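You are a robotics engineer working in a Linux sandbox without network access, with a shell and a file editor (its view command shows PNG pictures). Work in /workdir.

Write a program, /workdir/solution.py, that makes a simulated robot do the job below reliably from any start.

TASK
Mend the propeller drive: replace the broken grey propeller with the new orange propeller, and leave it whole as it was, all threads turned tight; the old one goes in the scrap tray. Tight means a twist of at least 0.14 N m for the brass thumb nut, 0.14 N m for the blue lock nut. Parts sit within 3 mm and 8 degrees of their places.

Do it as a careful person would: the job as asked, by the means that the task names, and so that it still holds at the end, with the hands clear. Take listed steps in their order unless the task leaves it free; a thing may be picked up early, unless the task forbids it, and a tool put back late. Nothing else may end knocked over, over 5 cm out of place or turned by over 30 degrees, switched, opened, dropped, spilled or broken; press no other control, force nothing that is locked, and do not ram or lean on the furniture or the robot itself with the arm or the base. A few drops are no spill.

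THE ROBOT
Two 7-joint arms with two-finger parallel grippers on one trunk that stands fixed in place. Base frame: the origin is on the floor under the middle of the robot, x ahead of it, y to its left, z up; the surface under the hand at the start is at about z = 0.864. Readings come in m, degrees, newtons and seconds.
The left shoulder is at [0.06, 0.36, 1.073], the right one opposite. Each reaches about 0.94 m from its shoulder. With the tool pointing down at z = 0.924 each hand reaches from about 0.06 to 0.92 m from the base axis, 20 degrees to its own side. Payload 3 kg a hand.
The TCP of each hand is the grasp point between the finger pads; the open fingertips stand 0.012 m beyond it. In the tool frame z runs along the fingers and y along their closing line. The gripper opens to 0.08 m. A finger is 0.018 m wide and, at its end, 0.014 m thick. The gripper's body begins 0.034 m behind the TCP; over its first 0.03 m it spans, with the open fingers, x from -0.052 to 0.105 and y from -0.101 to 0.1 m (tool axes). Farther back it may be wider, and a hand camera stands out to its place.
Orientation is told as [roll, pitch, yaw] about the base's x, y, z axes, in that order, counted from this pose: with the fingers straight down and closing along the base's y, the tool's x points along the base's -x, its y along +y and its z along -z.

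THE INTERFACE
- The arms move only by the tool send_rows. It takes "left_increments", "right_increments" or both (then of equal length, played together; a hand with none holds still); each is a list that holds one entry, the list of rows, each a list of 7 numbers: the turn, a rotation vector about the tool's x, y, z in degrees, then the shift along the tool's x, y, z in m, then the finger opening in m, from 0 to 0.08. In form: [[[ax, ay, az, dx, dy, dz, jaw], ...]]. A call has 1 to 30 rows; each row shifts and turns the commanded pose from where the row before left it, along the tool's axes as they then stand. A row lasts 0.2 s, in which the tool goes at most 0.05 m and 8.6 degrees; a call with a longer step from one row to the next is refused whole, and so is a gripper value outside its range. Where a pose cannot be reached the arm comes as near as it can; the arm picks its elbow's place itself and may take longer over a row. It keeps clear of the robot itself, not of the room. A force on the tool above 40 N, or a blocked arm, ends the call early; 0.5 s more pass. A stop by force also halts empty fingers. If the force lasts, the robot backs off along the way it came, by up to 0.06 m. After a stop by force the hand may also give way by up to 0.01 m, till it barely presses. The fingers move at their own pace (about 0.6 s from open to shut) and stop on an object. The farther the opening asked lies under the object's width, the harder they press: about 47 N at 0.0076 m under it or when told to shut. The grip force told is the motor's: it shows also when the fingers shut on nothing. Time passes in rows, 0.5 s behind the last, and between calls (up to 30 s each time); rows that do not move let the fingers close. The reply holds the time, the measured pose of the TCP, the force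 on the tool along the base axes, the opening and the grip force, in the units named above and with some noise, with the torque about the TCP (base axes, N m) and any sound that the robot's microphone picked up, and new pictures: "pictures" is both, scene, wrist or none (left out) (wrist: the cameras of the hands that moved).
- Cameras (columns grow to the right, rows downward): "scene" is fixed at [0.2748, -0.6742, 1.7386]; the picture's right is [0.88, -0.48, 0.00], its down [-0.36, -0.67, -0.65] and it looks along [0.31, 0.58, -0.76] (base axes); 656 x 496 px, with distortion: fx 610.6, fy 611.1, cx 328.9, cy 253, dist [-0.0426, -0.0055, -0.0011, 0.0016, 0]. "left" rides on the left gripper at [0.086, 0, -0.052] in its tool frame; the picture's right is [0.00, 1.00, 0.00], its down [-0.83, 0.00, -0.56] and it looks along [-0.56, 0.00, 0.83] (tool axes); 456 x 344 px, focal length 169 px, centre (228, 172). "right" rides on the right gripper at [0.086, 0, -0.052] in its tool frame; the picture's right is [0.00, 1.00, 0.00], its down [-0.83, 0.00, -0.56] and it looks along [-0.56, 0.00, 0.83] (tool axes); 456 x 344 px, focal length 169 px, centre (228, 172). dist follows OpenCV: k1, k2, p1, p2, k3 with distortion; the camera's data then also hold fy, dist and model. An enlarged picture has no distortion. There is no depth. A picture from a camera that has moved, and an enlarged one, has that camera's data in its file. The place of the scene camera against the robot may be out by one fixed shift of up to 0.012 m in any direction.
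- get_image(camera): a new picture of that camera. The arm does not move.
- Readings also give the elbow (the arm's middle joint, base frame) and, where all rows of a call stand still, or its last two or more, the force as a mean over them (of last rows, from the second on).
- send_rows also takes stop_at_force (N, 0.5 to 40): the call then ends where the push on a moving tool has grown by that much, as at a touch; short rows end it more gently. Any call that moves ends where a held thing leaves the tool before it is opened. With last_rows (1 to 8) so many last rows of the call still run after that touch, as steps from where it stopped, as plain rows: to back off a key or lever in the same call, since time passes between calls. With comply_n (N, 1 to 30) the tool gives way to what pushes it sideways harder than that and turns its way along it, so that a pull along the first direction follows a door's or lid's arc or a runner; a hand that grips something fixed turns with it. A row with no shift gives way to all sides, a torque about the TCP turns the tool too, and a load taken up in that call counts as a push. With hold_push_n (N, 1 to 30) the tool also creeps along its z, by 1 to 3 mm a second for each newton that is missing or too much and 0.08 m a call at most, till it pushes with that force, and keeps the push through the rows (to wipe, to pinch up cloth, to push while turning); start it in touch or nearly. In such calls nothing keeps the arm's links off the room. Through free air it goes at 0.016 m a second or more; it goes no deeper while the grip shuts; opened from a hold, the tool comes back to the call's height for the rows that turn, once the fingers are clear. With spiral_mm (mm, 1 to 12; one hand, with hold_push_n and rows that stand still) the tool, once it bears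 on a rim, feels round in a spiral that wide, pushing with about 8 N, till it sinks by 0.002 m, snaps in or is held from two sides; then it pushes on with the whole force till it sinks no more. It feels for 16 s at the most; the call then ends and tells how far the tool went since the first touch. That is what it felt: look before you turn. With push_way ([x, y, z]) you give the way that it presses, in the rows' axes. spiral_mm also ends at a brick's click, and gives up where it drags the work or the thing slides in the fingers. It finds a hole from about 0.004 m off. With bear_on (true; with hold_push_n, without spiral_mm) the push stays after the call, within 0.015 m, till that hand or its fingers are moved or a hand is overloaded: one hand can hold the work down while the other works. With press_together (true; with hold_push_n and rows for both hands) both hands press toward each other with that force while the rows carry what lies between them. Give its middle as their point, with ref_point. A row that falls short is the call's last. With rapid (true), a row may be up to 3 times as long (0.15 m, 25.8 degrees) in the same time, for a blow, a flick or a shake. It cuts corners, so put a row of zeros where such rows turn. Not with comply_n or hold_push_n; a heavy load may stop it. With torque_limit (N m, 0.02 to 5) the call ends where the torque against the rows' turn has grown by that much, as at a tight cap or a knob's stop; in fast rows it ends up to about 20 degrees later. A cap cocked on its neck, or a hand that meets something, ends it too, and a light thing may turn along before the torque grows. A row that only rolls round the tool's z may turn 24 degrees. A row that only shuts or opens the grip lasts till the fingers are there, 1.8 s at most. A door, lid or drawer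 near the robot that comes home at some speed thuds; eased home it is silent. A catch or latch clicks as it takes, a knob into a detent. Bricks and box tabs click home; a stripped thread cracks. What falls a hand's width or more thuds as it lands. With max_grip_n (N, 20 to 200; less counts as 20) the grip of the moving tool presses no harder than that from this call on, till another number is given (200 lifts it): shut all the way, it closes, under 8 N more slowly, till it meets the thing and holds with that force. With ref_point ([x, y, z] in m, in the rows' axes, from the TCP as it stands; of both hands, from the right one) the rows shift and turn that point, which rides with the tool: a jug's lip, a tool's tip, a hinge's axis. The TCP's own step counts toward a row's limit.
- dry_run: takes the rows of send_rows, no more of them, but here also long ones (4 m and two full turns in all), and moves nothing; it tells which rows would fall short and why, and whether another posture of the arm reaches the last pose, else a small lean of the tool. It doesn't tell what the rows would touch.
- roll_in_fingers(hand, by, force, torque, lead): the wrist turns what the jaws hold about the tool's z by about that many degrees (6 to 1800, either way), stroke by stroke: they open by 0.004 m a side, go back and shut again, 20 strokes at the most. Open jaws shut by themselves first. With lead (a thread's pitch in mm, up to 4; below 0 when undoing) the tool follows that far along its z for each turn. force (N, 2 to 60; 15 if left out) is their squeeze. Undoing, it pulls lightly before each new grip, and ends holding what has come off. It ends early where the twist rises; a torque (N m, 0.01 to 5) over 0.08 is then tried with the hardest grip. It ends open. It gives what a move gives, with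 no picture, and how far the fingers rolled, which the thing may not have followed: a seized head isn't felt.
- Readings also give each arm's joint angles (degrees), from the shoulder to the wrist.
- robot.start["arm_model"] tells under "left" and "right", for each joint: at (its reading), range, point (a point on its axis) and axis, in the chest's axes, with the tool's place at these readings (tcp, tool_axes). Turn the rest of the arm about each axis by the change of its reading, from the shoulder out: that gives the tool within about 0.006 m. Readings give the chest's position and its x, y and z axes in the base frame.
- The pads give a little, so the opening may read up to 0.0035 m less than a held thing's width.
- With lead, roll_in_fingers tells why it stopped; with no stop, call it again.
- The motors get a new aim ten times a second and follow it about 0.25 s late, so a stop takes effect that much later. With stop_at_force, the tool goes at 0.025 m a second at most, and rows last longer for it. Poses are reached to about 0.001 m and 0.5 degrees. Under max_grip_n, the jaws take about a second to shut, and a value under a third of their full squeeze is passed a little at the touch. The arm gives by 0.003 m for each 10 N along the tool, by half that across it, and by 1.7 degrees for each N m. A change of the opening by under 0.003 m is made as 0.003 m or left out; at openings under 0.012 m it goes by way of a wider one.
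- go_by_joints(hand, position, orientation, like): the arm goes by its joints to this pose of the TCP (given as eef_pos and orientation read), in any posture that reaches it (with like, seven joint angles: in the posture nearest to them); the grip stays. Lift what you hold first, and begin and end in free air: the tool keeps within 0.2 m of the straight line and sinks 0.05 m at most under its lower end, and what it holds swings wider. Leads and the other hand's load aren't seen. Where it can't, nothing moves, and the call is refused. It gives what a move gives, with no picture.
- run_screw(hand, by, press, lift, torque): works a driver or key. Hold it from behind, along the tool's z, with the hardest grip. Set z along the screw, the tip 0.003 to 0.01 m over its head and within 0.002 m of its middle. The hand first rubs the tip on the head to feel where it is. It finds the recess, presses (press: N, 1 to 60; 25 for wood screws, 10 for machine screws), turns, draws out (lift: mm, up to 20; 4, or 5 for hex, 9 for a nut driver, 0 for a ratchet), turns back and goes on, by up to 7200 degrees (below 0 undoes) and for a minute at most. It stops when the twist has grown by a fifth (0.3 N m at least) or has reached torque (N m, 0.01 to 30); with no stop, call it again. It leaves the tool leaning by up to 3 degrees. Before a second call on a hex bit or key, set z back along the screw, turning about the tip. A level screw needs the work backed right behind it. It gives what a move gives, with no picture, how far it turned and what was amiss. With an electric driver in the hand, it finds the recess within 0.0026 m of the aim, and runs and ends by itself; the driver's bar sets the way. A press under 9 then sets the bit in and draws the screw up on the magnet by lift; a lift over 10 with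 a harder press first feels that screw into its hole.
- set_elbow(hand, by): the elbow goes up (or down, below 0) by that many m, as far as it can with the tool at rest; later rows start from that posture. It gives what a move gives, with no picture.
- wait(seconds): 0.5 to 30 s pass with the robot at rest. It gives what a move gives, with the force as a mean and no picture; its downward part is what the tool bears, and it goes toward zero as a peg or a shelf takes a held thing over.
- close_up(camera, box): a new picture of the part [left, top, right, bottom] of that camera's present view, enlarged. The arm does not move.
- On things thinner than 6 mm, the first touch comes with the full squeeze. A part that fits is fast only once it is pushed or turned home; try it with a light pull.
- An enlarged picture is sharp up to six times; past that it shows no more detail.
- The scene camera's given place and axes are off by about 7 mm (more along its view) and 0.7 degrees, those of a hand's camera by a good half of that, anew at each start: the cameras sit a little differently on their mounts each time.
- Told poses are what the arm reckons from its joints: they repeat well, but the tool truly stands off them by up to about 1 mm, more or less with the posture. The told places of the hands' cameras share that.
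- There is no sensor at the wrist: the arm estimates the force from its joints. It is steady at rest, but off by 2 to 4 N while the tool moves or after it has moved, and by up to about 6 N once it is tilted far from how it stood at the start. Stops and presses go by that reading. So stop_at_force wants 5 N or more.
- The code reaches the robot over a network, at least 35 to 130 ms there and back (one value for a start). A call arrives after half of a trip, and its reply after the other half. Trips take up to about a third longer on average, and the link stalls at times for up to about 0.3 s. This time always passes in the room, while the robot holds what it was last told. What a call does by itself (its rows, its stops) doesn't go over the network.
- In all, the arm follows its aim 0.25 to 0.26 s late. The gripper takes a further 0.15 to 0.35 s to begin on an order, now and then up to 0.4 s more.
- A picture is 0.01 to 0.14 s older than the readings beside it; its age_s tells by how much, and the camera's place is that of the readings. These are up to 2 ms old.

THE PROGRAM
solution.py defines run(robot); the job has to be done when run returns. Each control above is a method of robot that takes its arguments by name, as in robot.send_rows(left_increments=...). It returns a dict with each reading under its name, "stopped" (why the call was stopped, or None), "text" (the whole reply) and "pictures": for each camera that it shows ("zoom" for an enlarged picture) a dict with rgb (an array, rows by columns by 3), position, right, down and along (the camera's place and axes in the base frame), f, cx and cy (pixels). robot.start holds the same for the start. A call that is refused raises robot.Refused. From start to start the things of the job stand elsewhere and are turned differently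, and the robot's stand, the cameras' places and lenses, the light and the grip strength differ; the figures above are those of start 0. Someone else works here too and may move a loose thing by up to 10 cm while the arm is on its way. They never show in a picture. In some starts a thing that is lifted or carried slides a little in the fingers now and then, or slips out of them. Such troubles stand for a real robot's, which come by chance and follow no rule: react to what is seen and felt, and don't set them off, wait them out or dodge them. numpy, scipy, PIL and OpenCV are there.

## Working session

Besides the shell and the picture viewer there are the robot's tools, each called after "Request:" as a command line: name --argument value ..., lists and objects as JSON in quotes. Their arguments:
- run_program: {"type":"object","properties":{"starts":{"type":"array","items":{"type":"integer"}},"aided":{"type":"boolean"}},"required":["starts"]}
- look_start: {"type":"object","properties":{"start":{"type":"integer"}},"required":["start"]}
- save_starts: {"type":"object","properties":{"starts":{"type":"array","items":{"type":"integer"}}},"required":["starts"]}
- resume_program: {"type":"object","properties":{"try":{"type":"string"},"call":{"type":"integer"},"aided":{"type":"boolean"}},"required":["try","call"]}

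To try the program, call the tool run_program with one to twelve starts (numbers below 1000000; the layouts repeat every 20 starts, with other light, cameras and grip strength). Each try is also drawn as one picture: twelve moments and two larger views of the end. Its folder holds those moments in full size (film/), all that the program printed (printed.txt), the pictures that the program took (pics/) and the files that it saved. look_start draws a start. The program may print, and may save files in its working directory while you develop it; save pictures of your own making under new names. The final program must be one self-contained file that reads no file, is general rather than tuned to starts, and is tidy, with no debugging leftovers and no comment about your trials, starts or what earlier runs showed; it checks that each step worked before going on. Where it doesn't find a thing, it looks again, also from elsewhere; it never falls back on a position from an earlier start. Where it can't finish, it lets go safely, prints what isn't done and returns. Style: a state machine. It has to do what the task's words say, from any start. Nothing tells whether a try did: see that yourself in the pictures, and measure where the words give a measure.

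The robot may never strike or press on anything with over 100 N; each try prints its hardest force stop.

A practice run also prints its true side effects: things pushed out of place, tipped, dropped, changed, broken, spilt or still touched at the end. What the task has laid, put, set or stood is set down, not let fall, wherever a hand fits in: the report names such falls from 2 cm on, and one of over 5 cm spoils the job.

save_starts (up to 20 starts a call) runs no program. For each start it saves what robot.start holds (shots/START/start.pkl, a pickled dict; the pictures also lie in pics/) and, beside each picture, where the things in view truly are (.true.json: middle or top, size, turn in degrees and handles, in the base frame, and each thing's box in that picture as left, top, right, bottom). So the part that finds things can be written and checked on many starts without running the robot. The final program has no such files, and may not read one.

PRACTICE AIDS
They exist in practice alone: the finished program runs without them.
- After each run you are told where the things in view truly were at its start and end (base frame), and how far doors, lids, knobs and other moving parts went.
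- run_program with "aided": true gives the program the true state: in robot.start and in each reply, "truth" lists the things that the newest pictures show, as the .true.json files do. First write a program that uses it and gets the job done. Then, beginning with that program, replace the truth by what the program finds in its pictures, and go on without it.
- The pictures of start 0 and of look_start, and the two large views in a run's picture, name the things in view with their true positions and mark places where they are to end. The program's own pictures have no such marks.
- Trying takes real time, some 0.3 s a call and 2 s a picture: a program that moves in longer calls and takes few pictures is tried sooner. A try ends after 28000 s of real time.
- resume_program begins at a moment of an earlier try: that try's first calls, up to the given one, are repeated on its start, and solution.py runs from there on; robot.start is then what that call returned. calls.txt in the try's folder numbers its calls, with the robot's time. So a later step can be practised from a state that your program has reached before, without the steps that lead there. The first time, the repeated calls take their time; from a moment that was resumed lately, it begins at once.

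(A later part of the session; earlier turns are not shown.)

```bash
cd /workdir; cat src/a_vision.py
```

```text
"""Replace the broken propeller of the propeller drive.

The hand on the tray's side takes off the spinner cone, the blue lock nut, the brass thumb nut and
the washer, stands them on the bench and lays the old propeller in the tray. The hand nearer to the
new propeller sets that on the shaft. Then the parts go back on in the reverse order. A part that
gets lost is looked for, stood up or turned over if need be, and its step is taken up again.

Things are found by matching their shapes in the pictures of the hand cameras. Heights and the
exact line of the shaft are felt with the fingers. Lengths are in metres, angles in degrees.
"""
from contextlib import suppress
from dataclasses import dataclass
from enum import Enum, auto
from typing import NamedTuple

import cv2
import numpy as np
from scipy import ndimage
from scipy.spatial import KDTree
from scipy.spatial.transform import Rotation

BENCH = 0.864           # height of the bench top
PLATE = BENCH + 0.112   # height of the drive's backplate, until it has been felt
STAND = BENCH + 0.020   # height at which the new propeller rests on its stand
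UP = np.array([0.0, 0.0, 1.0])

WOOD = (-0.45, -1.25), (-0.25, -0.75)   # the bench's range of log(green / red), log(blue / red)
GREY, RED, ORANGE = (0.25, 0.7), (-0.9, -0.5), (-0.35, -0.6)   # colours as against the bench
BRASS, BLUE = (-0.05, -0.75), (0.8, 1.9)

BORE, HUB = 0.0043, 0.0147   # radii
CONE = np.array([(0.029, 0), (0.029, 0.016), (0.0275, 0.032), (0.024, 0.044), (0.020, 0.054),
                 (0.014, 0.064), (0.007, 0.071), (0, 0.074)])   # radius, height
BLADE_TIP = 0.127
COWL = np.array([(0.055, -0.1), (0.05, -0.072), (0.046, -0.04), (0.032, 0), (0, 0)])
BLADE = np.array([(0.016, 0.0062, 0.004), (0.035, 0.0088, 0.0045), (0.057, 0.0122, 0.004),
                  (0.076, 0.012, 0.0032), (0.095, 0.0105, 0.0022), (0.115, 0.007, 0.001)])


# ---------------------------------------------------------------------------------------- seeing

def heading(angle):
    """Horizontal unit vector(s) at this angle from the base's x axis."""
    a = np.radians(angle)
    return np.stack([np.cos(a), np.sin(a), np.zeros_like(a)], -1)


def bearing(vector):
    return np.degrees(np.arctan2(vector[1], vector[0]))


def at(place, height):
    return np.array([place[0], place[1], height], float)


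def wrap(angle, period=360):
    return (angle + period / 2) % period - period / 2


def distance(places, place):
    """As seen from above."""
    return np.linalg.norm(np.subtract(places, place)[..., :2], axis=-1)


def circle(radius, height, count, x=0.0):
    return radius * heading(np.linspace(0, 360, count + 1)) + [x, 0, height]


def segments(*lines):
    return np.concatenate([np.stack([line[:-1], line[1:]], 1) for line in lines])


def polyline(corners, pieces):
    corners = np.array(corners, float)
    steps = np.linspace(0, len(corners) - 1, pieces + 1)
    return np.stack([np.interp(steps, np.arange(len(corners)), c) for c in corners.T], -1)


def evenly(points, step=None, count=None):
    """Points at equal distances along a line: this many, or no farther apart than the step."""
    way = np.cumsum([0, *np.linalg.norm(np.diff(points, axis=0), axis=1)])
    marks = np.linspace(0, way[-1], count or int(way[-1] / step) + 2)
    return np.stack([np.interp(marks, way, c) for c in np.transpose(points)], -1)


def rectangle(x, y, height, pieces):
    corners = [(x, y, height), (-x, y, height), (-x, -y, height), (x, -y, height), (x, y, height)]
    return polyline(corners, pieces)


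def revolved(profile, pieces, count):
    """Points on a round surface whose profile is given as (radius, height) corners."""
    return np.concatenate([circle(radius, height, count)[1:] for radius, height in polyline(profile, pieces)])


def placed(points, poses):
    """A thing's own points in the base frame, for a pose (x, y, z, angle) or for each of several."""
    poses = np.asarray(poses)[..., None, :]
    along, across = heading(poses[..., 3]), heading(poses[..., 3] + 90)
    return poses[..., :3] + points[:, :1] * along + points[:, 1:2] * across + points[:, 2:] * UP


def grid(*axes):
    return np.stack(np.meshgrid(*axes, indexing='ij'), -1).reshape(-1, len(axes))


def mean_of_seen(samples):
    """Mean of each row, without the samples outside the picture; not a number if most are."""
    seen = np.isfinite(samples).sum(1)
    return np.where(seen > 0.35 * samples.shape[1], np.nansum(samples, 1) / np.maximum(seen, 1), np.nan)


class View:
    """One picture, held as colour ratios (which ignore shadows) and as thin directed edges."""

    def __init__(self, picture, shift=0.0):
        self.origin = np.array(picture['position']) + shift
        self.axes = np.array([picture['right'], picture['down'], picture['along']])
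        self.focal = picture['f']
        self.middle = np.array([picture['cx'], picture['cy']]) - 0.5
        smooth = cv2.GaussianBlur(picture['rgb'].astype(np.float32), (0, 0), 1.0)
        red, green, blue = cv2.split(np.log(smooth + 3))
        self.tint = np.dstack([green - red, blue - red])
        self.edges = self.thin_edges(np.log(smooth + 8))
        self.blurred = {}

    @staticmethod
    def thin_edges(image):
        """Edge pixels as vectors of twice the gradient's angle, so that polarity drops out."""
        dx, dy = (cv2.Sobel(image, cv2.CV_32F, *order, ksize=5) for order in ((1, 0), (0, 1)))
        double = np.dstack([(dx * dx - dy * dy).sum(2), 2 * (dx * dy).sum(2)])
        power = np.linalg.norm(double, axis=2)
        angle = 0.5 * np.arctan2(double[..., 1], double[..., 0])
        v, u = np.indices(power.shape, dtype=np.float32)
        ridge = np.ones(power.shape, bool)
        for side in (-1, 1):
            ridge &= power >= cv2.remap(power, u + side * np.cos(angle), v + side * np.sin(angle),
                                        cv2.INTER_LINEAR)
        return double * (ridge / (power + 8 * np.median(power) + 2))[..., None]

    def pixels(self, points):
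        local = (points - self.origin) @ self.axes.T
        return self.middle + self.focal * local[..., :2] / np.maximum(local[..., 2:], 0.01)

    def sample(self, layer, pixels, blur):
        """Values of a layer at pixels (rows x columns x 2); not a number outside the picture."""
        blur = round(float(np.clip(blur, 1, 12)) * 2) / 2
        if (layer, blur) not in self.blurred:
            gain = blur * np.sqrt(2 * np.pi) if layer == 'edges' else 1
            self.blurred[layer, blur] = cv2.GaussianBlur(getattr(self, layer), (0, 0), blur) * float(gain)
        return cv2.remap(self.blurred[layer, blur], pixels.astype(np.float32), None,
                         cv2.INTER_LINEAR, borderValue=(np.nan, np.nan))

    def clear_of(self, points, places):
        """Which of these places, all at one height, are seen clear of the things at these points."""
        rays = points - self.origin
        shadows = self.origin + rays * (places[0, 2] - self.origin[2]) / np.minimum(rays[:, 2:], -0.01)
        return KDTree(shadows).query(places)[0] > 0.009

    def scale(self, point):
        """Pixels per metre at this point."""
        return self.focal / max((point - self.origin) @ self.axes[2], 0.05)


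class Shape:
    """A thing's look in its own frame: points on it and around it, their colour contrast, its edges.

    `outline` gives the edges for a camera at a given place in that frame. With `faint`, weak edges
    count as much as strong ones, so that a few strong ones cannot make up for the rest.
    """

    def __init__(self, face, around, contrast, outline, step, turn_step=0, faint=False):
        self.face, self.around = np.array(face, float), np.array(around, float)
        self.contrast = np.array(contrast)
        self.outline, self.step, self.turn_step, self.faint = outline, step, turn_step, faint

    def colour_match(self, view, poses, blur):
        """About 1 where the points on the thing have its colour and those around it have not."""
        face, around = (view.sample('tint', view.pixels(placed(points, poses)), blur)
                        for points in (self.face, self.around))
        wood = np.clip(mean_of_seen(around), *WOOD)[:, None]
        size = np.linalg.norm(self.contrast)

        def share(tints):
            found = (tints - wood) / size
            along = found @ self.contrast / size
            aside = np.linalg.norm(found - along[..., None] * self.contrast / size, axis=2)
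            match = np.minimum(along, 0.9 + 0.1 * along) - aside - np.maximum(along - 1.8, 0)
            return mean_of_seen(np.maximum(match, 0))

        return np.nan_to_num(share(face) - share(around))

    def edge_match(self, view, poses, blur):
        middle = poses.mean(0)
        camera = Rotation.from_euler('z', -middle[3], degrees=True).apply(view.origin - middle[:3])
        edges = self.outline(camera)
        start, end = (view.pixels(placed(edges[:, i], poses)) for i in (0, 1))
        angle = 2 * np.arctan2(end[..., 1] - start[..., 1], end[..., 0] - start[..., 0])
        found = np.nan_to_num(view.sample('edges', (start + end) / 2, blur))
        match = -(found[..., 0] * np.cos(angle) + found[..., 1] * np.sin(angle))
        return (0.84 * np.tanh(2.5 * match) if self.faint else match).mean(1)


def silhouette(surface, camera):
    """The hull of a surface as a camera above it sees it."""
    shadow = (surface[:, :2] - camera[:2]) * camera[2] / (camera[2] - surface[:, 2:])
    hull = cv2.convexHull((1000 * shadow).astype(np.float32), returnPoints=False)[:, 0]
    return segments(surface[np.append(hull, hull[0])])


def ring_shape(radius, height, contrast):
    edges = segments(circle(radius, height, 36), circle(BORE, height, 16))
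    return Shape(circle(0.68 * radius, height, 10)[1:], circle(radius + 0.012, height / 2, 14)[1:],
                 contrast, lambda camera: edges, step=0.003)


def lying_shape(profile, middle, contrast, droop=0):
    """A round part on its side: its top droops toward x, and this height of it is over the origin."""
    radius, length = profile[0][0], profile[-1][1]
    turn = Rotation.from_euler('y', 90 + droop, degrees=True)
    surface = turn.apply(revolved(profile, 21, 48) - middle * UP)
    axis = -surface[:, 2].min() * UP

    def lay(points):
        return turn.apply(points - middle * UP) + axis

    def outline(camera):
        hull = silhouette(surface + axis, camera)[:, 0]
        level = middle + turn.apply(UP) @ (camera - axis)
        rims = [] if 0 < level < length else [lay(circle(*profile[0 if level < 0 else -1], 24))]
        return segments(evenly([*hull, hull[0]], count=49), *rims)

    face = lay(grid([0], radius * np.array([-0.4, 0, 0.4]), middle + length * np.array([-0.2, 0, 0.2])))
    around = lay(rectangle(length / 2 + 0.018, radius + 0.014, 0, 16)[1:, ::-1] + length / 2 * UP)
    return Shape(face, around, contrast, outline, step=radius / 4.5, turn_step=4, faint=True)


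def slot_outline(camera):
    """The rim of that slot in the cone's skirt which faces the camera."""
    side = 0 if camera[0] > 0 else 180
    rim = polyline([(-28.5, 0), (-27, 0.017), (27, 0.017), (28.5, 0)], 36)
    return segments(CONE[0, 0] * heading(side + rim[:, 0]) + rim[:, 1:] * UP)


def propeller_shape(contrast, first, last, hub=True, tilt=0):
    """A propeller whose blades show between these two of their stations; one of them may rest high."""
    spots = [end * r for end in (-1, 1) for r in np.linspace(BLADE[first, 0] + 0.004, BLADE[last, 0] - 0.006, 5)]
    face = [(x, 0, 0) for x in spots]
    around = [(x, y, 0) for x in spots for y in (-0.026, 0.026)]
    edge = polyline(BLADE[first:last + 1], 4 * (last - first))
    lines = [edge * [end, end * side, side] for end in (-1, 1) for side in (-1, 1)]
    if hub:
        face += [(x, y, 0.006) for x in (-0.004, 0.004) for y in (-0.011, 0.011)]
        lines += [circle(HUB, 0.006, 32), circle(BORE, 0.006, 16),
                  circle(0.0022, 0.006, 8, -0.0095), circle(0.0022, 0.006, 8, 0.0095)]
    turn = Rotation.from_euler('y', tilt, degrees=True)
    face, around, *lines = (turn.apply(points) + 0.006 * UP for points in (face, around, *lines))
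    edges = segments(*lines)
    return Shape(face, around, contrast, lambda camera: edges, step=0.006, turn_step=np.degrees(0.006 / spots[-1]))


CONE_SURFACE = revolved(CONE, 28, 72)
TRAY_RIM = rectangle(0.145, 0.05, 0.02, 64)
CONE_SHAPE = Shape(np.concatenate([circle(0.016, h, 6)[1:] for h in (0.02, 0.04)]), circle(0.052, 0.03, 16)[1:],
                   GREY, lambda camera: silhouette(CONE_SURFACE, camera), step=0.006)
DRIVE_SHAPE = Shape(np.concatenate([circle(0.04, h, 12)[4:9] for h in (-0.04, -0.025)]),
                    circle(0.085, -0.04, 16)[1:], RED, CONE_SHAPE.outline, step=0.008)
SLOT_SHAPE = Shape([], [], GREY, slot_outline, step=0)
BLADES_SHAPE = propeller_shape(GREY, 1, 3, hub=False)
TRAY_SHAPE = Shape(rectangle(0.13, 0.036, 0.012, 16)[1:], rectangle(0.18, 0.08, 0.012, 24)[1:], GREY,
                   lambda camera: segments(TRAY_RIM), step=0.012, turn_step=6)


class Found(NamedTuple):
    place: np.ndarray
    angle: float
    colour: float
    edges: float

    @property
    def score(self):
        return self.colour + 2 * self.edges

    @property
    def convincing(self):
        return self.edges > 0.33 and self.score > 1.15


def best(matches):
    return max(matches, key=lambda match: match.score)


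def locate(views, shape, centre, reach, angles=None, free_depth=False, by_colour=True, where=None):
    """Best match of a shape whose foot is within reach (x, y) of centre: by colour, then by edges.

    With free_depth its size in the first view tells how far away it is, rather than its height.
    `where` tells which places come into question. Unless by_colour, all colours count as middling.
    """
    def colour_match(poses, step):
        if not by_colour:
            return np.full(len(poses), 0.48)
        return np.mean([shape.colour_match(view, poses, min(0.4 * step * view.scale(centre), 3))
                        for view in views], 0)

    def edge_match(poses, step):
        return np.mean([shape.edge_match(view, poses, 0.8 * step * view.scale(poses[0, :3]))
                        for view in views], 0)

    spacing = shape.step if by_colour else shape.step / 2
    spans = [c + np.arange(-r, r + 1e-6, spacing) for c, r in zip(centre, reach)]
    poses = grid(*spans, [centre[2]], np.arange(0, 180, shape.turn_step or 180) if angles is None else angles)
    scores = np.concatenate([colour_match(chunk, spacing) if by_colour else edge_match(chunk, spacing / 2)
                             for chunk in np.array_split(poses, len(poses) // 8000 + 1)])
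    if where:
        scores[~where(poses)] = -9
    near = np.arange(-3, 4.0)
    matches = []
    for _ in range(4):
        pose = poses[np.argmax(scores)]
        scores[distance(poses, pose) < 4 * shape.step] = -9
        moves = grid(near * shape.step, near * shape.step, [0], np.unique(near * shape.turn_step))
        if free_depth:
            ray = np.append(pose[:3] + shape.face.mean(0) - views[0].origin, 0)
            moves = np.concatenate([moves + 0.08 * k * ray for k in near])
        for share in (0.5, 0.25, 0.12, 0.06, 0.03)[0 if by_colour else 1:]:
            trials, step = pose + share * moves, share * shape.step
            pose = trials[np.argmax(edge_match(trials, step) + 0.3 * colour_match(trials, step))]
        step = 0.2 * shape.step
        matches.append(Found(pose[:3], pose[3], colour_match(pose[None], step)[0],
                             edge_match(pose[None], step)[0]))
    return best(matches)


def stands_out(view, shape, found, width):
    """Whether a match ends at its sides, unlike one with a long line in the picture."""
    beside = np.array([[*found.place + side * width * heading(found.angle + 90), found.angle] for side in (-1, 1)])
    return shape.edge_match(view, beside, 0.32 * shape.step * view.scale(found.place)).max() < 0.5 * found.edges


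def crossing(origins, targets):
    """Where two lines of sight come nearest to each other, and by how much they miss."""
    rays = np.subtract(targets, origins)
    lengths = np.linalg.lstsq((rays * [[1], [-1]]).T, origins[1] - origins[0], rcond=None)[0]
    ends = origins + lengths[:, None] * rays
    return ends.mean(0), np.linalg.norm(ends[0] - ends[1])


def slot_angle(view, place):
    """Direction of the cone's slots, and how clearly one was seen."""
    poses = grid(*place[:, None], bearing(view.origin - place) + np.arange(-50, 50.1, 0.5))
    scores = SLOT_SHAPE.edge_match(view, poses, 0.0006 * view.scale(place))
    return poses[np.argmax(scores), 3], scores.max()


class BenchMap:
    """Places on the bench, and how far each lies inside (or, below 0, outside) its bare wood."""
    CELL = 0.004

    def __init__(self, views):
        xs, ys = np.arange(0.4, 1.0, self.CELL), np.arange(-0.9, 0.9, self.CELL)
        self.places = grid(xs, ys, [BENCH]).reshape(len(xs), len(ys), 3)
        tints = np.array([view.sample('tint', view.pixels(self.places), 1.5) for view in views])
        wood = (np.abs(tints - np.clip(tints, *WOOD)) < (0.14, 0.22)).all(3).any(0)
        patches, _ = ndimage.label(cv2.medianBlur(wood.astype(np.uint8), 3))
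        wood = patches == 1 + np.argmax(np.bincount(patches.ravel(), minlength=2)[1:])
        self.ends = ys[wood.any(0)][[0, -1]]
        self.bare = self.CELL * (ndimage.distance_transform_edt(wood) - ndimage.distance_transform_edt(~wood))

    def bare_at(self, places):
        cells = (places[:, :2] - self.places[0, 0, :2]) / self.CELL
        return ndimage.map_coordinates(self.bare, cells.T, order=0, cval=-1)
```

```bash
cd /workdir; cat src/b_arm.py
```

```text
# ---------------------------------------------------------------------------------------- moving

FINGERS_DOWN = np.diag([-1.0, 1.0, -1.0])
FINGERTIPS = 0.012   # how far they stand beyond the TCP
PALM = 0.034         # how far it lies behind the TCP
WRIST = 0.21         # how far it lies behind the TCP
REACH = 0.795        # from the shoulder to the wrist
WIDE_OPEN = 0.08
WRIST_TURN = 150     # each way from the middle of its range
STROKE = 288         # the turn that the wrist gives a nut in one grip


class Setback(Exception):
    """A step did not work out."""


class OutOfReach(Setback):
    """The arm did not get to where it was sent."""


def tool_axes(yaw, tilt=(0, 0)):
    """Fingers down and turned by yaw, then tilted about the tool's x and y."""
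    return (Rotation.from_euler('z', yaw, degrees=True).as_matrix() @ FINGERS_DOWN
            @ Rotation.from_rotvec([*tilt, 0], degrees=True).as_matrix())


def hand_boxes(opening):
    """Fingers, body and camera as pairs of opposite corners in the tool's axes."""
    finger = opening / 2 + 0.02
    return np.array([[(-0.009, -finger, -PALM), (0.009, finger, FINGERTIPS)],
                     [(-0.052, -0.101, -0.25), (0.052, 0.101, -PALM)],
                     [(0, -0.05, -0.1), (0.108, 0.05, -PALM)]])


def turn_between(axes, other):
    return Rotation.from_matrix(axes.T @ other).as_rotvec(degrees=True)


def shift_row(jaw, advance=0.0):
    return [[0, 0, 0, 0, 0, advance, jaw]]


def roll_rows(jaw, turn, advance=0.0, step=24):
    """Rows that roll the tool clockwise, as seen from above, while it goes down by advance."""
    count = max(1, int(np.ceil(abs(turn) / step - 1e-9)))
    return [[0, 0, turn / count, 0, 0, advance / count, jaw]] * count


class Arm:
    """One arm with its hand and camera. Rows build on the commanded pose, which is kept as the aim."""

    def __init__(self, robot, side):
        self.robot, self.side, self.reply = robot, side, robot.start
        self.sign = 1 if side == 'left' else -1
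        self.shoulder = np.add(robot.start['chest position'], robot.start['arm_model'][side]['point'][0])
        self.load = None      # the part in the fingers
        self.load_width = 0   # at which they took it
        self.shaft = None     # where this arm reckons the drive's shaft to stand
        self.tilt = (0, 0)    # that the next moves give the hand
        self.aim_as_measured()
        lens = robot.start['pictures'][side]
        self.lens_place = self.axes.T @ (lens['position'] - self.position)
        self.lens_axes = np.array([lens['right'], lens['down'], lens['along']]) @ self.axes
        self.lens_size, self.focal = np.array(lens['rgb'].shape[1::-1]), lens['f']
        self.lens_shift = np.zeros(3)   # how far the camera truly is from its told place, in tool axes

    def read(self, name):
        return self.reply[f'{self.side}_{name}']

    @property
    def position(self):
        return np.array(self.read('eef_pos'))

    @property
    def axes(self):
        return Rotation.from_euler('xyz', self.read('orientation'), degrees=True).as_matrix() @ FINGERS_DOWN

    @property
    def twist(self):
        """How far the elbow has strayed to a side, as the forearm's roll tells with the fingers down."""
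        return abs(self.read('joint angles')[4])

    def middle_yaw(self, place):
        """The yaw at which the wrist is in the middle of its range when the hand is at this place."""
        return bearing(place - self.shoulder) - 45 * self.sign

    def yaws_along(self, angle, place, period=180):
        """The yaws in the wrist's range that repeat this angle with this period, the handiest first."""
        middle = self.middle_yaw(place)
        yaws = middle + wrap(angle + np.arange(0, 360, period) - middle)
        return sorted(yaws[abs(yaws - middle) < WRIST_TURN], key=lambda yaw: abs(yaw - middle + 20 * self.sign))

    def yaw_along(self, angle, place):
        return self.yaws_along(angle, place)[0]

    def yaw_near(self, angle, place):
        middle = self.middle_yaw(place)
        return middle + np.clip(wrap(angle - middle), -WRIST_TURN, WRIST_TURN)

    def within_reach(self, place, height):
        """The point at this height, as near to the place as the arm gets."""
        to_wrist = -WRIST * tool_axes(self.yaw, self.tilt)[:, 2]
        stretch = at(place, height) + to_wrist - self.shoulder
        share = min(1, np.sqrt(REACH ** 2 - stretch[2] ** 2) / distance(stretch, 0))
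        return at(self.shoulder + share * stretch - to_wrist, height)

    def aim_as_measured(self):
        self.aim, self.aim_axes, self.arrivals = self.position, self.axes, 1
        wrist = bearing(self.aim - self.shoulder) + self.sign * self.read('joint angles')[6]
        _, _, z, w = Rotation.from_matrix(self.aim_axes @ FINGERS_DOWN).as_quat()
        self.yaw = wrist + wrap(2 * np.degrees(np.arctan2(z, w)) - wrist)
        self.jaw = 0.0 if self.read('grasp_force') > 5 else min(self.read('width'), WIDE_OPEN)

    def send(self, rows, **options):
        """Play rows; tells whether a touch that was asked for ended them."""
        rows, start = np.array(rows, float), self.aim
        rows[:, :6] = np.diff(rows[:, :6].cumsum(0).round(4), axis=0, prepend=0)   # as fine as the robot takes them
        self.reply = self.robot.send_rows(**{self.side + '_increments': [rows.tolist()]}, **options)
        for row in rows:
            self.aim = self.aim + self.aim_axes @ row[3:6]
            self.yaw += self.aim_axes[2] @ row[:3]
            self.aim_axes = self.aim_axes @ Rotation.from_rotvec(row[:3], degrees=True).as_matrix()
        self.jaw = rows[-1, 6]
        stopped = self.reply['stopped'] or ''
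        touched, fell_short = 'as much as was asked' in stopped, 'out of reach' in self.reply['text']
        miss = np.linalg.norm(self.position - self.aim) + 0.001 * np.linalg.norm(turn_between(self.axes, self.aim_axes))
        if touched:
            way = self.aim - start
            self.aim = start + way * ((self.position - start) @ way) / max(way @ way, 1e-12)
        elif stopped or fell_short or 'hold_push_n' in options:
            self.aim_as_measured()
        if self.load and ('left the tool' in stopped or self.read('width') < self.load_width / 2):
            lost, self.load = self.load, None
            lost.place = at(self.position, BENCH)
            raise Setback(f'the {lost.name} slipped out of the fingers')
        if stopped and not touched and 'spiral_mm' not in options:
            raise Setback(f'the {self.side} arm was stopped: {stopped}')
        if fell_short and not touched and miss > 0.005:
            raise OutOfReach(f'the {self.side} arm does not reach its aim')
        return touched

    def go(self, position, yaw=None, jaw=None, step=0.048, via=(), **options):
        """Move in straight lines; tells whether a touch that was asked for ended the move."""
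        yaw = self.yaw if yaw is None else yaw
        jaw = self.jaw if jaw is None else jaw
        tilt = turn_between(tool_axes(self.yaw), self.aim_axes)[:2]
        if abs(yaw - self.yaw) > 20 and np.linalg.norm(tilt) < 8:
            self.turn_to(yaw, jaw)
            tilt = turn_between(tool_axes(self.yaw), self.aim_axes)[:2]
        turning_rows = (abs(yaw - self.yaw) + np.linalg.norm(self.tilt - tilt)) / 7.5
        path = [self.aim]
        for stop in (*via, position):
            count = max(np.linalg.norm(stop - path[-1]) / step, turning_rows if stop is position else 0)
            path.extend(np.linspace(path[-1], stop, int(count) + 2)[1:])
        angles = np.linspace([self.yaw, *tilt], [yaw, *self.tilt], len(path))
        axes = [self.aim_axes] + [tool_axes(row[0], row[1:]) for row in angles[1:]]
        rows = [[*turn_between(axes[i], axes[i + 1]), *axes[i].T @ (path[i + 1] - path[i]), jaw]
                for i in range(len(path) - 1)]
        for first in range(0, len(rows), 30):
            if self.send(rows[first:first + 30], **options):
                return True
        self.yaw = yaw
        return False

    def turn_to(self, yaw, jaw=None):
        self.send(roll_rows(self.jaw if jaw is None else jaw, self.yaw - yaw))

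    def arrive(self, position, yaw=None, jaw=None, **options):
        """Move through free air; the pose that is reached refines the reckoning of the aim."""
        self.go(position, yaw, jaw, **options)
        miss = self.position - self.aim
        if np.linalg.norm(miss) > 0.006:
            self.aim_as_measured()
            raise OutOfReach(f'the {self.side} arm stays short of its aim')
        self.arrivals += 1
        share = max(1 / self.arrivals, 0.15)
        self.aim = self.aim + share * miss
        twist = share * turn_between(self.aim_axes, self.axes)
        self.aim_axes = self.aim_axes @ Rotation.from_rotvec(twist, degrees=True).as_matrix()

    def untwist(self, position):
        """Go by the joints to this position, with the fingers down and the elbow upright."""
        self.reply = self.robot.go_by_joints(hand=self.side, position=position.tolist(), orientation=[0, 0, 0],
                                             like=self.robot.start['arm_model'][self.side]['at'])
        self.aim_as_measured()

    def rise_to(self, height):
        if self.aim[2] < height - 0.005:
            self.go(self.within_reach(self.aim, height), step=0.01 if self.load else 0.03)

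    def travel(self, place, height, yaw=None, jaw=None):
        """Go up to this height if need be, then over to the place."""
        self.rise_to(height)
        self.arrive(at(place, height), yaw, jaw)

    def back_off(self, length, step=0.01):
        self.go(self.aim - length * self.aim_axes[:, 2], step=step)

    def feel(self, target, step=0.002, force=5):
        """Move gently; tells whether the hand met something. A touch counts once it repeats."""
        left_at_touch = np.inf
        while True:
            stopped = self.go(target, step=step, stop_at_force=force)
            left = np.linalg.norm(target - self.position)
            if left > left_at_touch - 0.001:
                return True
            if not stopped:
                return False
            left_at_touch = left

    def feel_down(self, lowest, **options):
        return self.feel(at(self.aim, lowest), **options)

    def squeeze(self, force=200):
        self.send(shift_row(0), max_grip_n=force)
        return self.read('width')

    def grip(self, part, anyhow=False):
        """Take the part; tells whether the fingers have it squarely, which they must unless anyhow."""
        width = self.squeeze()
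        squarely = part.widths[0] < width < part.widths[1]
        if not squarely and not (anyhow and width > 0.7 * part.thickness):
            self.release(part.opening)
            raise Setback(f'the fingers missed the {part.name}')
        self.load, self.load_width = part, width
        return squarely

    def release(self, opening):
        self.load = None
        self.send(shift_row(opening))

    def look(self, point=None, radius=None):
        """A view from the hand's camera, enlarged to this radius about a point if that is given."""
        if point is None:
            picture = self.robot.get_image(camera=self.side)['pictures'][self.side]
        else:
            local = self.lens_axes @ (self.axes.T @ (point - self.position) - self.lens_place)
            half = self.lens_size * np.clip(radius * self.focal / local[2] / self.lens_size[1], 1 / 12, 1 / 2)
            middle = np.clip(self.lens_size / 2 + self.focal * local[:2] / local[2], half, self.lens_size - half)
            box = [int(round(edge)) for edge in (*(middle - half), *(middle + half))]
            picture = self.robot.close_up(camera=self.side, box=box)['pictures']['zoom']
        return View(picture, self.axes @ self.lens_shift)
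```

```bash
cd /workdir; sed -n 1,450p src/c_job.py
```

```text
# --------------------------------------------------------------------------------------- the job

SHAFT_TIP = 0.043        # heights over the backplate
TRAVEL = 0.105
OVERVIEW = BENCH + 0.28  # height from which a lost part is looked for
TRAY_FLOOR = BENCH + 0.004
BERTH = 0.03             # that hand and load give other things sideways
ROOMY = 0.005            # a gap by the hand that is wide enough
ENTRY = 0.06             # the last stretch to a loose part, which goes along the fingers
PITCH = 0.00125
ADVANCE = PITCH * STROKE / 360
THREAD = 6 * PITCH       # how far a nut is screwed on
TIGHT = 0.17             # N m, with a margin over what is asked
LOOKOUTS = [(0, 0), (0, 180), (0.15, -60), (-0.15, 60), (0.3, 0), (-0.3, 0), (0.15, 120), (-0.15, -120),
            (0.55, 0), (-0.55, 0), (0.4, -100), (-0.4, 100), (0.8, 0), (-0.8, 0)]   # shift along the bench, yaw
MAX_SETBACKS = 8         # in one step
MAX_STATES = 40


@dataclass(eq=False)
class Part:
    """A part of the drive: its build, how it is handled, and what is known of its whereabouts."""
    name: str
    shape: Shape
    side_shape: Shape           # as it looks on its side, or askew
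    radius: float
    thickness: float
    foot: float                 # height of its seat over the backplate
    hang: float                 # from the TCP down to its foot, when held
    widths: tuple               # between which the fingers stand on it
    opening: float              # of the fingers when clear of it
    parking: float              # how far from the drive it is parked
    blades: float = 0.0         # how far they reach beyond the radius
    pitches: tuple = (-20, 40)  # how far the hand can pitch on it before it meets the bench
    clearance: float = 0.02     # under it when it is carried; allows for a slide in the fingers
    seated_top: float = None    # as felt before it was taken off
    place: np.ndarray = None    # off the drive
    angle: float = 0.0
    lying: bool = False         # on its side, or askew
    loose: bool = False         # has yet to be screwed tight or snapped home
    upright_at: float = 0.0     # the hand's pitch at which it stands upright in the present grip
    held_at: float = 0.0        # how far ahead of its middle the fingers have it


def ring(name, contrast, radius, thickness, **handling):
    on_edge = lying_shape([(radius, 0), (radius, thickness)], thickness / 2, contrast)
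    return Part(name, ring_shape(radius, thickness, contrast), on_edge, radius, thickness, hang=0.0134,
                widths=(2 * radius - 0.005, 2 * radius + 0.001), opening=2 * radius + 0.016, **handling)


def propeller(name, contrast, stations, **handling):
    level, askew = (propeller_shape(contrast, 0, stations, tilt=tilt) for tilt in (0, 20))
    return Part(name, level, askew, HUB, 0.012, foot=0, widths=(0.0245, 0.034), parking=0.2,
                blades=BLADE_TIP - HUB, **handling)


class Grip(NamedTuple):
    """A pose of the hand on a part."""
    place: np.ndarray
    yaw: float
    pitch: float = 0.0


class State(Enum):
    SURVEY = auto()
    MEASURE = auto()
    NEXT_STEP = auto()
    TAKE_OFF = auto()
    PICK_UP = auto()
    PARK = auto()
    SCRAP = auto()
    MOUNT = auto()
    SEAT = auto()
    TURN_OVER = auto()
    MAKE_ROOM = auto()
    RECOVER = auto()
    SEARCH = auto()
    GIVE_UP = auto()
    CLEAR = auto()
    DONE = auto()


class Job:
    """The state machine. Each state is the method of its name, which returns the next state."""

    def __init__(self, robot):
        self.robot = robot
        self.arms = [Arm(robot, 'left'), Arm(robot, 'right')]
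        self.cone = Part('spinner cone', CONE_SHAPE, lying_shape(CONE, 0.028, GREY, droop=28), 0.029, 0.074,
                         foot=0, hang=0.074 - PALM, widths=(0.036, 0.061), opening=WIDE_OPEN, parking=0.64,
                         pitches=(-32, 60), clearance=0.034)
        self.blue = ring('blue lock nut', BLUE, 0.0118, 0.011, foot=0.028, parking=0.44)
        self.brass = ring('brass thumb nut', BRASS, 0.0133, 0.011, foot=0.017, parking=0.36)
        self.washer = ring('washer', GREY, 0.0135, 0.005, foot=0.012, parking=0.28)
        self.old = propeller('old propeller', GREY, 3, hang=0.0138, opening=0.042)
        self.new = propeller('new propeller', ORANGE, 5, hang=0.0145, opening=0.044)
        self.nuts, self.propellers = (self.blue, self.brass), (self.old, self.new)
        self.rings = [self.blue, self.brass, self.washer]
        self.kept = [self.cone, *self.rings]
        self.steps = self.plan([*self.kept, self.old])
        self.part = self.goal = self.arm = None   # of the step at hand
        self.worker = self.helper = None          # the arm on the tray's side, and the other one
        self.tray = self.bench = self.blades = None
        self.plate = PLATE
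        self.setbacks = self.states = 0
        self.blocked = []                         # grips in which the hand did not get the part
        self.bad_spots = []                       # the stand, and where a part could not be set down

    def run(self, state=State.SURVEY):
        while state is not State.DONE:
            self.states += 1
            ending = state in (State.GIVE_UP, State.CLEAR)
            if not ending and (self.setbacks > MAX_SETBACKS or self.states > MAX_STATES):
                state, ending = State.GIVE_UP, True
            try:
                state = getattr(self, state.name.lower())()
            except (Setback, self.robot.Refused) as setback:
                print(f'{state.name}: {setback}')
                self.setbacks += 1
                if ending:
                    state = State.CLEAR if state is State.GIVE_UP else State.DONE
                else:
                    state = State.RECOVER if self.part else State.SURVEY

    def plan(self, parts):
        """The steps that put these parts aside, one after the other, and then build the drive up."""
        return ([(part, State.SCRAP if part is self.old else State.PARK) for part in parts]
                + [(part, State.MOUNT) for part in (self.new, *reversed(self.kept))])

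    def on_shaft(self):
        """The other parts that are on the shaft, from the top down."""
        return [part for part in (*self.kept, *self.propellers) if part.place is None and part is not self.part]

    # States

    def survey(self):
        """Find the drive, the tray and the new propeller; each new attempt looks from elsewhere."""
        x, y, height = [(0.52, 0.26, 0.36), (0.58, 0.32, 0.32), (0.54, 0.38, 0.36)][self.setbacks % 3]
        for arm in self.arms:
            arm.travel((x, y * arm.sign), BENCH + height, 0, WIDE_OPEN)
        views = [arm.look() for arm in self.arms]
        drive = locate(views, DRIVE_SHAPE, at((0.7, 0), PLATE), (0.22, 0.4))
        if drive.colour < 0.3:
            raise Setback('the drive is not in sight')
        for arm in self.arms:
            arm.shaft = drive.place

        def sight(shape, height, name):
            found = best(locate([view], shape, at((0.7, 0.33 * arm.sign), height), (0.2, 0.33))
                         for arm, view in zip(self.arms, views))
            if found.colour < 0.4 or found.edges < 0.28:
                raise Setback(f'the {name} is not in sight')
            return found

        self.tray = sight(TRAY_SHAPE, BENCH, 'scrap tray')
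        self.new.place, self.new.angle = sight(self.new.shape, STAND, self.new.name)[:2]
        self.bad_spots = [self.new.place]
        self.worker, self.helper = self.arms if self.tray.place[1] > drive.place[1] else self.arms[::-1]
        self.bench = BenchMap(views)
        return State.MEASURE

    def measure(self):
        """Each hand looks at the cone from two sides, which gives the shaft and its camera's error."""
        for arm in (self.helper, self.worker):
            self.use(arm)
            sights = self.look_from_both_sides(self.cone, arm.shaft)
            if not all(found.convincing for found, _, _ in sights):
                raise Setback('the cone is not seen from close by')
            arm.shaft = at(np.mean([found.place for found, _, _ in sights], 0), PLATE)
            error = np.mean([axes.T @ (found.place - arm.shaft) for found, _, axes in sights], 0)
            arm.lens_shift = arm.lens_shift - error
        arm.turn_to(0)
        found = locate([arm.look(arm.shaft, 0.11)], BLADES_SHAPE, arm.shaft, (0, 0))
        if not found.convincing:
            raise Setback('the old propeller is not in sight')
        self.blades = self.old.angle = found.angle
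        return State.NEXT_STEP

    def next_step(self):
        if self.part:
            self.steps.pop(0)
        if not self.steps:
            print('The propeller is replaced.')
            return State.CLEAR
        self.part, self.goal = self.steps[0]
        self.setbacks, self.states, self.blocked = 0, 0, []
        if self.arm.twist > 30:
            self.rest(self.arm)
        if self.steps[0] == (self.new, State.MOUNT):
            self.use(self.helper)
            self.centre_on_shaft(self.plate + SHAFT_TIP - 0.004, 0.022)
        return State.TAKE_OFF if self.part.place is None else State.PICK_UP

    def take_off(self):
        """Lift the topmost part off the shaft; a nut is undone first."""
        part = self.part
        arm = self.use(self.helper if part is self.new else self.worker)
        if part is self.old:
            self.find_tray()
        top = self.feel_top()
        if part.seated_top is None:
            if abs(top - self.plate - part.foot - part.thickness) > (0.008 if part is self.cone else 0.003):
                raise Setback(f'the {part.name} is not felt in its seat')
            part.seated_top = top
            if part in (self.cone, self.blue):
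                self.plate = top - part.foot - part.thickness
        if part is self.blue:
            self.centre_on_shaft(top - part.thickness + part.hang, part.opening)
        self.reach_around(top)
        part.upright_at, part.held_at, part.lying, part.loose = 0, 0, False, part in (self.cone, *self.nuts)
        if part in self.nuts:
            self.unscrew()
        else:
            arm.grip(part)
        arm.go(at(arm.shaft, arm.aim[2] + 0.014), step=0.002 if part is self.cone else 0.005)
        arm.go(at(arm.shaft, self.over_tip()), step=0.01)
        if self.goal is State.MOUNT:
            return State.TURN_OVER if part in self.nuts else State.PARK
        return self.goal

    def pick_up(self):
        """Take the loose part from where it lies now; unless it is held well, it is set down again."""
        part = self.part
        if part is self.old:
            self.find_tray()
        self.hover_over_part()
        arm, grip = self.arm, self.choose_grip()
        if self.room(grip) < -0.008 and distance(grip.place, arm.shaft) < 0.22 and self.on_shaft():
            return State.MAKE_ROOM
        part.upright_at, part.held_at = grip.pitch, (grip.place - part.place) @ heading(grip.yaw)
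        turn = abs(wrap(grip.yaw - part.angle))
        if part.lying and part in self.kept and abs(turn - 90) > 75:
            part.upright_at = part.pitches[int(turn > 90 if part is self.cone else grip.pitch <= 0)]
        part.lying |= bool(grip.pitch) or abs(part.held_at) > 0.002
        self.blocked.append(grip)
        self.reach_for(grip)
        if not part.lying:
            self.blocked.pop()
        part.lying |= not arm.grip(part, anyhow=part.lying or part in self.propellers)
        self.blocked = []
        arm.back_off(ENTRY if grip.pitch else 0.025, step=0.007)
        arm.tilt = (0.7 * arm.tilt[0], grip.pitch)
        return State.PARK if part.lying else self.goal

    def park(self):
        """Stand the held part on a bare place of the bench, and see that it stands there."""
        self.set_down()
        self.hover_over_part()
        return State.NEXT_STEP if self.goal is State.PARK and not self.part.lying else State.PICK_UP

    def scrap(self):
        """Lay the old propeller in the tray, and see that the tray is still under it."""
        arm, part, floor = self.arm, self.part, TRAY_FLOOR + self.part.hang
        middle = at(self.tray.place, floor)
        self.carry(middle + 0.028 * UP, arm.yaw_along(self.tray.angle, middle))
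        if not arm.feel_down(floor - 0.008) or arm.position[2] > floor + 0.013:
            raise Setback('the floor of the tray is not felt')
        part.angle = arm.yaw
        self.let_go(at(middle, TRAY_FLOOR))
        self.find_tray()
        if not self.in_tray(part.place, (0.115, 0.015)):
            raise Setback(f'the {part.name} is not in the tray')
        return State.NEXT_STEP

    def mount(self):
        """Lower the held part over the shaft and let go once it cannot fall off."""
        arm, part = self.arm, self.part
        yaw = arm.yaw_along(self.blades, arm.shaft)
        self.carry(at(arm.shaft, self.over_tip()) + self.lean_offset(yaw), yaw)
        seated = self.plate + part.foot + part.hang
        if part is self.cone:
            arm.arrive(at(arm.shaft, seated + 0.028), step=0.008)
        arm.feel_down(seated - 0.005, step=0.003, force=6)
        if part is self.cone:
            part.loose = not self.snap_cone()
        elif not self.is_on_shaft():
            arm.send(shift_row(0) * 5, hold_push_n=8, spiral_mm=5)
            arm.feel_down(seated - 0.005, step=0.003, force=6)
            if not self.is_on_shaft():
                raise Setback(f'the {part.name} does not go onto the shaft')
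        self.let_go(None)
        return State.SEAT

    def seat(self):
        """Feel whether the part on the shaft is home, and bring it there if it is not."""
        arm, part = self.use(self.worker), self.part
        home = self.old.seated_top if part is self.new else part.seated_top
        for _ in range(4):
            top = self.feel_top()
            if top < home - 0.003:
                raise Setback(f'the {part.name} is not on the shaft')
            if top < home + (0.0025 if part is self.new else 0.0012) and not part.loose:
                return State.NEXT_STEP
            self.reach_around(top + 0.001)
            if part in self.nuts:
                part.loose = not self.screw_down(top - home)
            elif part is self.cone:
                arm.grip(part)
                part.loose = not self.snap_cone()
            else:
                arm.grip(part)
                self.twist_down()
            self.let_go(None)
            if part.loose and (part is self.cone or top < home + THREAD / 3):
                print(f'The {part.name} does not take hold: it is taken off to be fitted anew.')
                return State.TAKE_OFF
        raise Setback(f'the {part.name} does not go home')

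    def turn_over(self):
        """Pass the held nut to the other hand, which meets it head-on and so has it the other way up."""
        giver, taker, part = self.worker, self.helper, self.part
        meeting = at(giver.shaft + (-0.03, 0.2 * giver.sign, 0), OVERVIEW)
        toward_taker = heading(90 * taker.sign)
        facing = meeting + (2 * part.hang - part.thickness) * toward_taker
        giver.travel(meeting, OVERVIEW, -90 * giver.sign)
        try:
            giver.tilt, taker.tilt = (0, -90), (90 * taker.sign, 0)
            giver.arrive(meeting)
            taker.arrive(facing + 0.14 * toward_taker, 0, part.opening)
            taker.arrive(facing + 0.025 * toward_taker, step=0.02)
            if taker.feel(facing) and np.linalg.norm(taker.position - facing) > 0.004:
                raise Setback('the hands do not fit together')
            taker.grip(part)
            giver.release(part.opening)
            self.arm = taker
        finally:
            taker.back_off(0.14, step=0.02)
            giver.back_off(0.1, step=0.02)
            for arm in (giver, taker):
                arm.tilt = (0, 0)
                arm.go(arm.aim)
        self.rest(giver)
        return State.MOUNT

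    def make_room(self):
        """Plan anew: the shaft is bared first, since the blades keep the hand from the lost part."""
        print(f'The {self.part.name} lies too near to the propeller: that is taken off first.')
        self.steps, self.part = self.plan([*self.on_shaft(), self.part]), None
        return State.NEXT_STEP

    def recover(self):
        """Find out where the part is now, and take the step up from there."""
        arm, part = self.arm, self.part
        arm.tilt = tuple(turn_between(tool_axes(arm.yaw), arm.aim_axes)[:2])
        if not arm.load:
            arm.release(max(part.opening, arm.jaw))
        if arm.aim[2] < self.plate and abs(arm.tilt[1]) > 8:
            arm.back_off(ENTRY)
        arm.rise_to(self.plate + TRAVEL)
        for other in self.arms:
            if other is not arm or (arm.twist > 12 and not arm.load):
                self.rest(other)
        if arm.load:
            return State.PARK
        arm.tilt = (0, 0)
        arm.go(arm.within_reach(arm.aim, arm.aim[2]))
        if part.place is None:
            part.place = at(arm.shaft, BENCH)
        if distance(part.place, arm.shaft) < 0.12:
            last, part.place = part.place, None
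            self.use(self.worker)
            if self.feel_top() > self.plate + part.foot + part.thickness - 0.003:
                return State.SEAT if self.goal is State.MOUNT else State.TAKE_OFF
            part.place = last
        return State.SEARCH

    def search(self):
        """Look over the bench for the part, from above its last place and from ever farther off."""
        part, last = self.part, self.part.place
        for shift, angle in LOOKOUTS:
            middle = at((0.74, np.clip(last[1] + shift, *self.bench.ends + (0.15, -0.2))), BENCH)
            arm = self.use(self.arm_for(middle))
            above = arm.within_reach(middle - (0.05, 0, 0), OVERVIEW)
            arm.travel(above, OVERVIEW, arm.yaw_near(angle, above), WIDE_OPEN)
            if self.seen_on_bench(middle) or (distance(middle, self.tray.place) < 0.25 and self.seen_in_tray()):
                out_of_the_way = (part in self.rings and distance(part.place, arm.shaft) > 0.22
                                  and not self.in_tray(part.place, -0.03))
                return State.NEXT_STEP if self.goal is State.PARK and out_of_the_way else State.PICK_UP
        print(f'The {part.name} is nowhere in sight.')
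        return State.GIVE_UP

    def give_up(self):
        """Tell what is left to do, and set down what is held."""
        verbs = {State.PARK: 'take off', State.SCRAP: 'scrap', State.MOUNT: 'fit'}
        print('Not done: ' + '; '.join(f'{verbs[goal]} the {part.name}' for part, goal in self.steps))
        if self.arm and self.arm.load:
            self.set_down()
        return State.CLEAR

    def clear(self):
        for arm in self.arms:
            if arm.load:
                arm.feel_down(BENCH + FINGERTIPS, step=0.005)
                arm.release(arm.load.opening)
            self.rest(arm)
        return State.DONE

    # Arms

    def rest(self, arm):
        place, arm.tilt = at((0.5, 0.34 * arm.sign), BENCH + 0.36), (0, 0)
        with suppress(OutOfReach):
            arm.rise_to(self.plate + TRAVEL + 0.02)
            arm.go(place, 0)
        if arm.twist > 12:
            arm.untwist(place)

    def use(self, arm):
        if self.arm and self.arm is not arm:
            self.rest(self.arm)
        self.arm = arm
        return arm

    def arm_for(self, place):
        """The worker, unless the place is a long way for it and nearer to the helper."""
        ways = [distance(place, arm.shoulder) for arm in (self.worker, self.helper)]
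        return self.helper if ways[0] > max(ways[1], 0.77) else self.worker

    # Finding things

    def look_from_both_sides(self, part, place):
        """Two opposite close views of a part, in which the camera's errors cancel."""
        arm, sights = self.arm, []
        above = arm.within_reach(place, place[2] + 0.13)
        arm.travel(above, above[2], 0)
        for yaw in (0, -180 * arm.sign):
            if yaw:
                arm.arrive(above, yaw)
            view = arm.look(place + part.shape.face.mean(0), 0.062)
            options = dict(reach=(0.024, 0.024), free_depth=True, by_colour=not self.in_tray(place, -0.05))
            found = locate([view], part.shape, place, **options)
            if part.blades and found.edges < 0.5:
                found = best([found, locate([view], part.side_shape, place, angles=np.arange(0, 360, 4), **options)])
            sights.append((found, view, arm.axes))
        return sights

    def find_tray(self):
        arm = self.use(self.worker)
        for shift in (0, 0.06, -0.06):
            above = arm.within_reach(self.tray.place + shift * heading(self.tray.angle), self.plate + TRAVEL)
            arm.travel(above, above[2], arm.yaw_along(self.tray.angle, above) + 90 * arm.sign, WIDE_OPEN)
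            found = locate([arm.look()], TRAY_SHAPE, self.tray.place, (0.15, 0.15))
            if found.colour > 0.4 and found.edges > 0.25:
                self.tray = found
                return
        raise Setback('the scrap tray is not in sight')

    def in_tray(self, place, margins=0):
```

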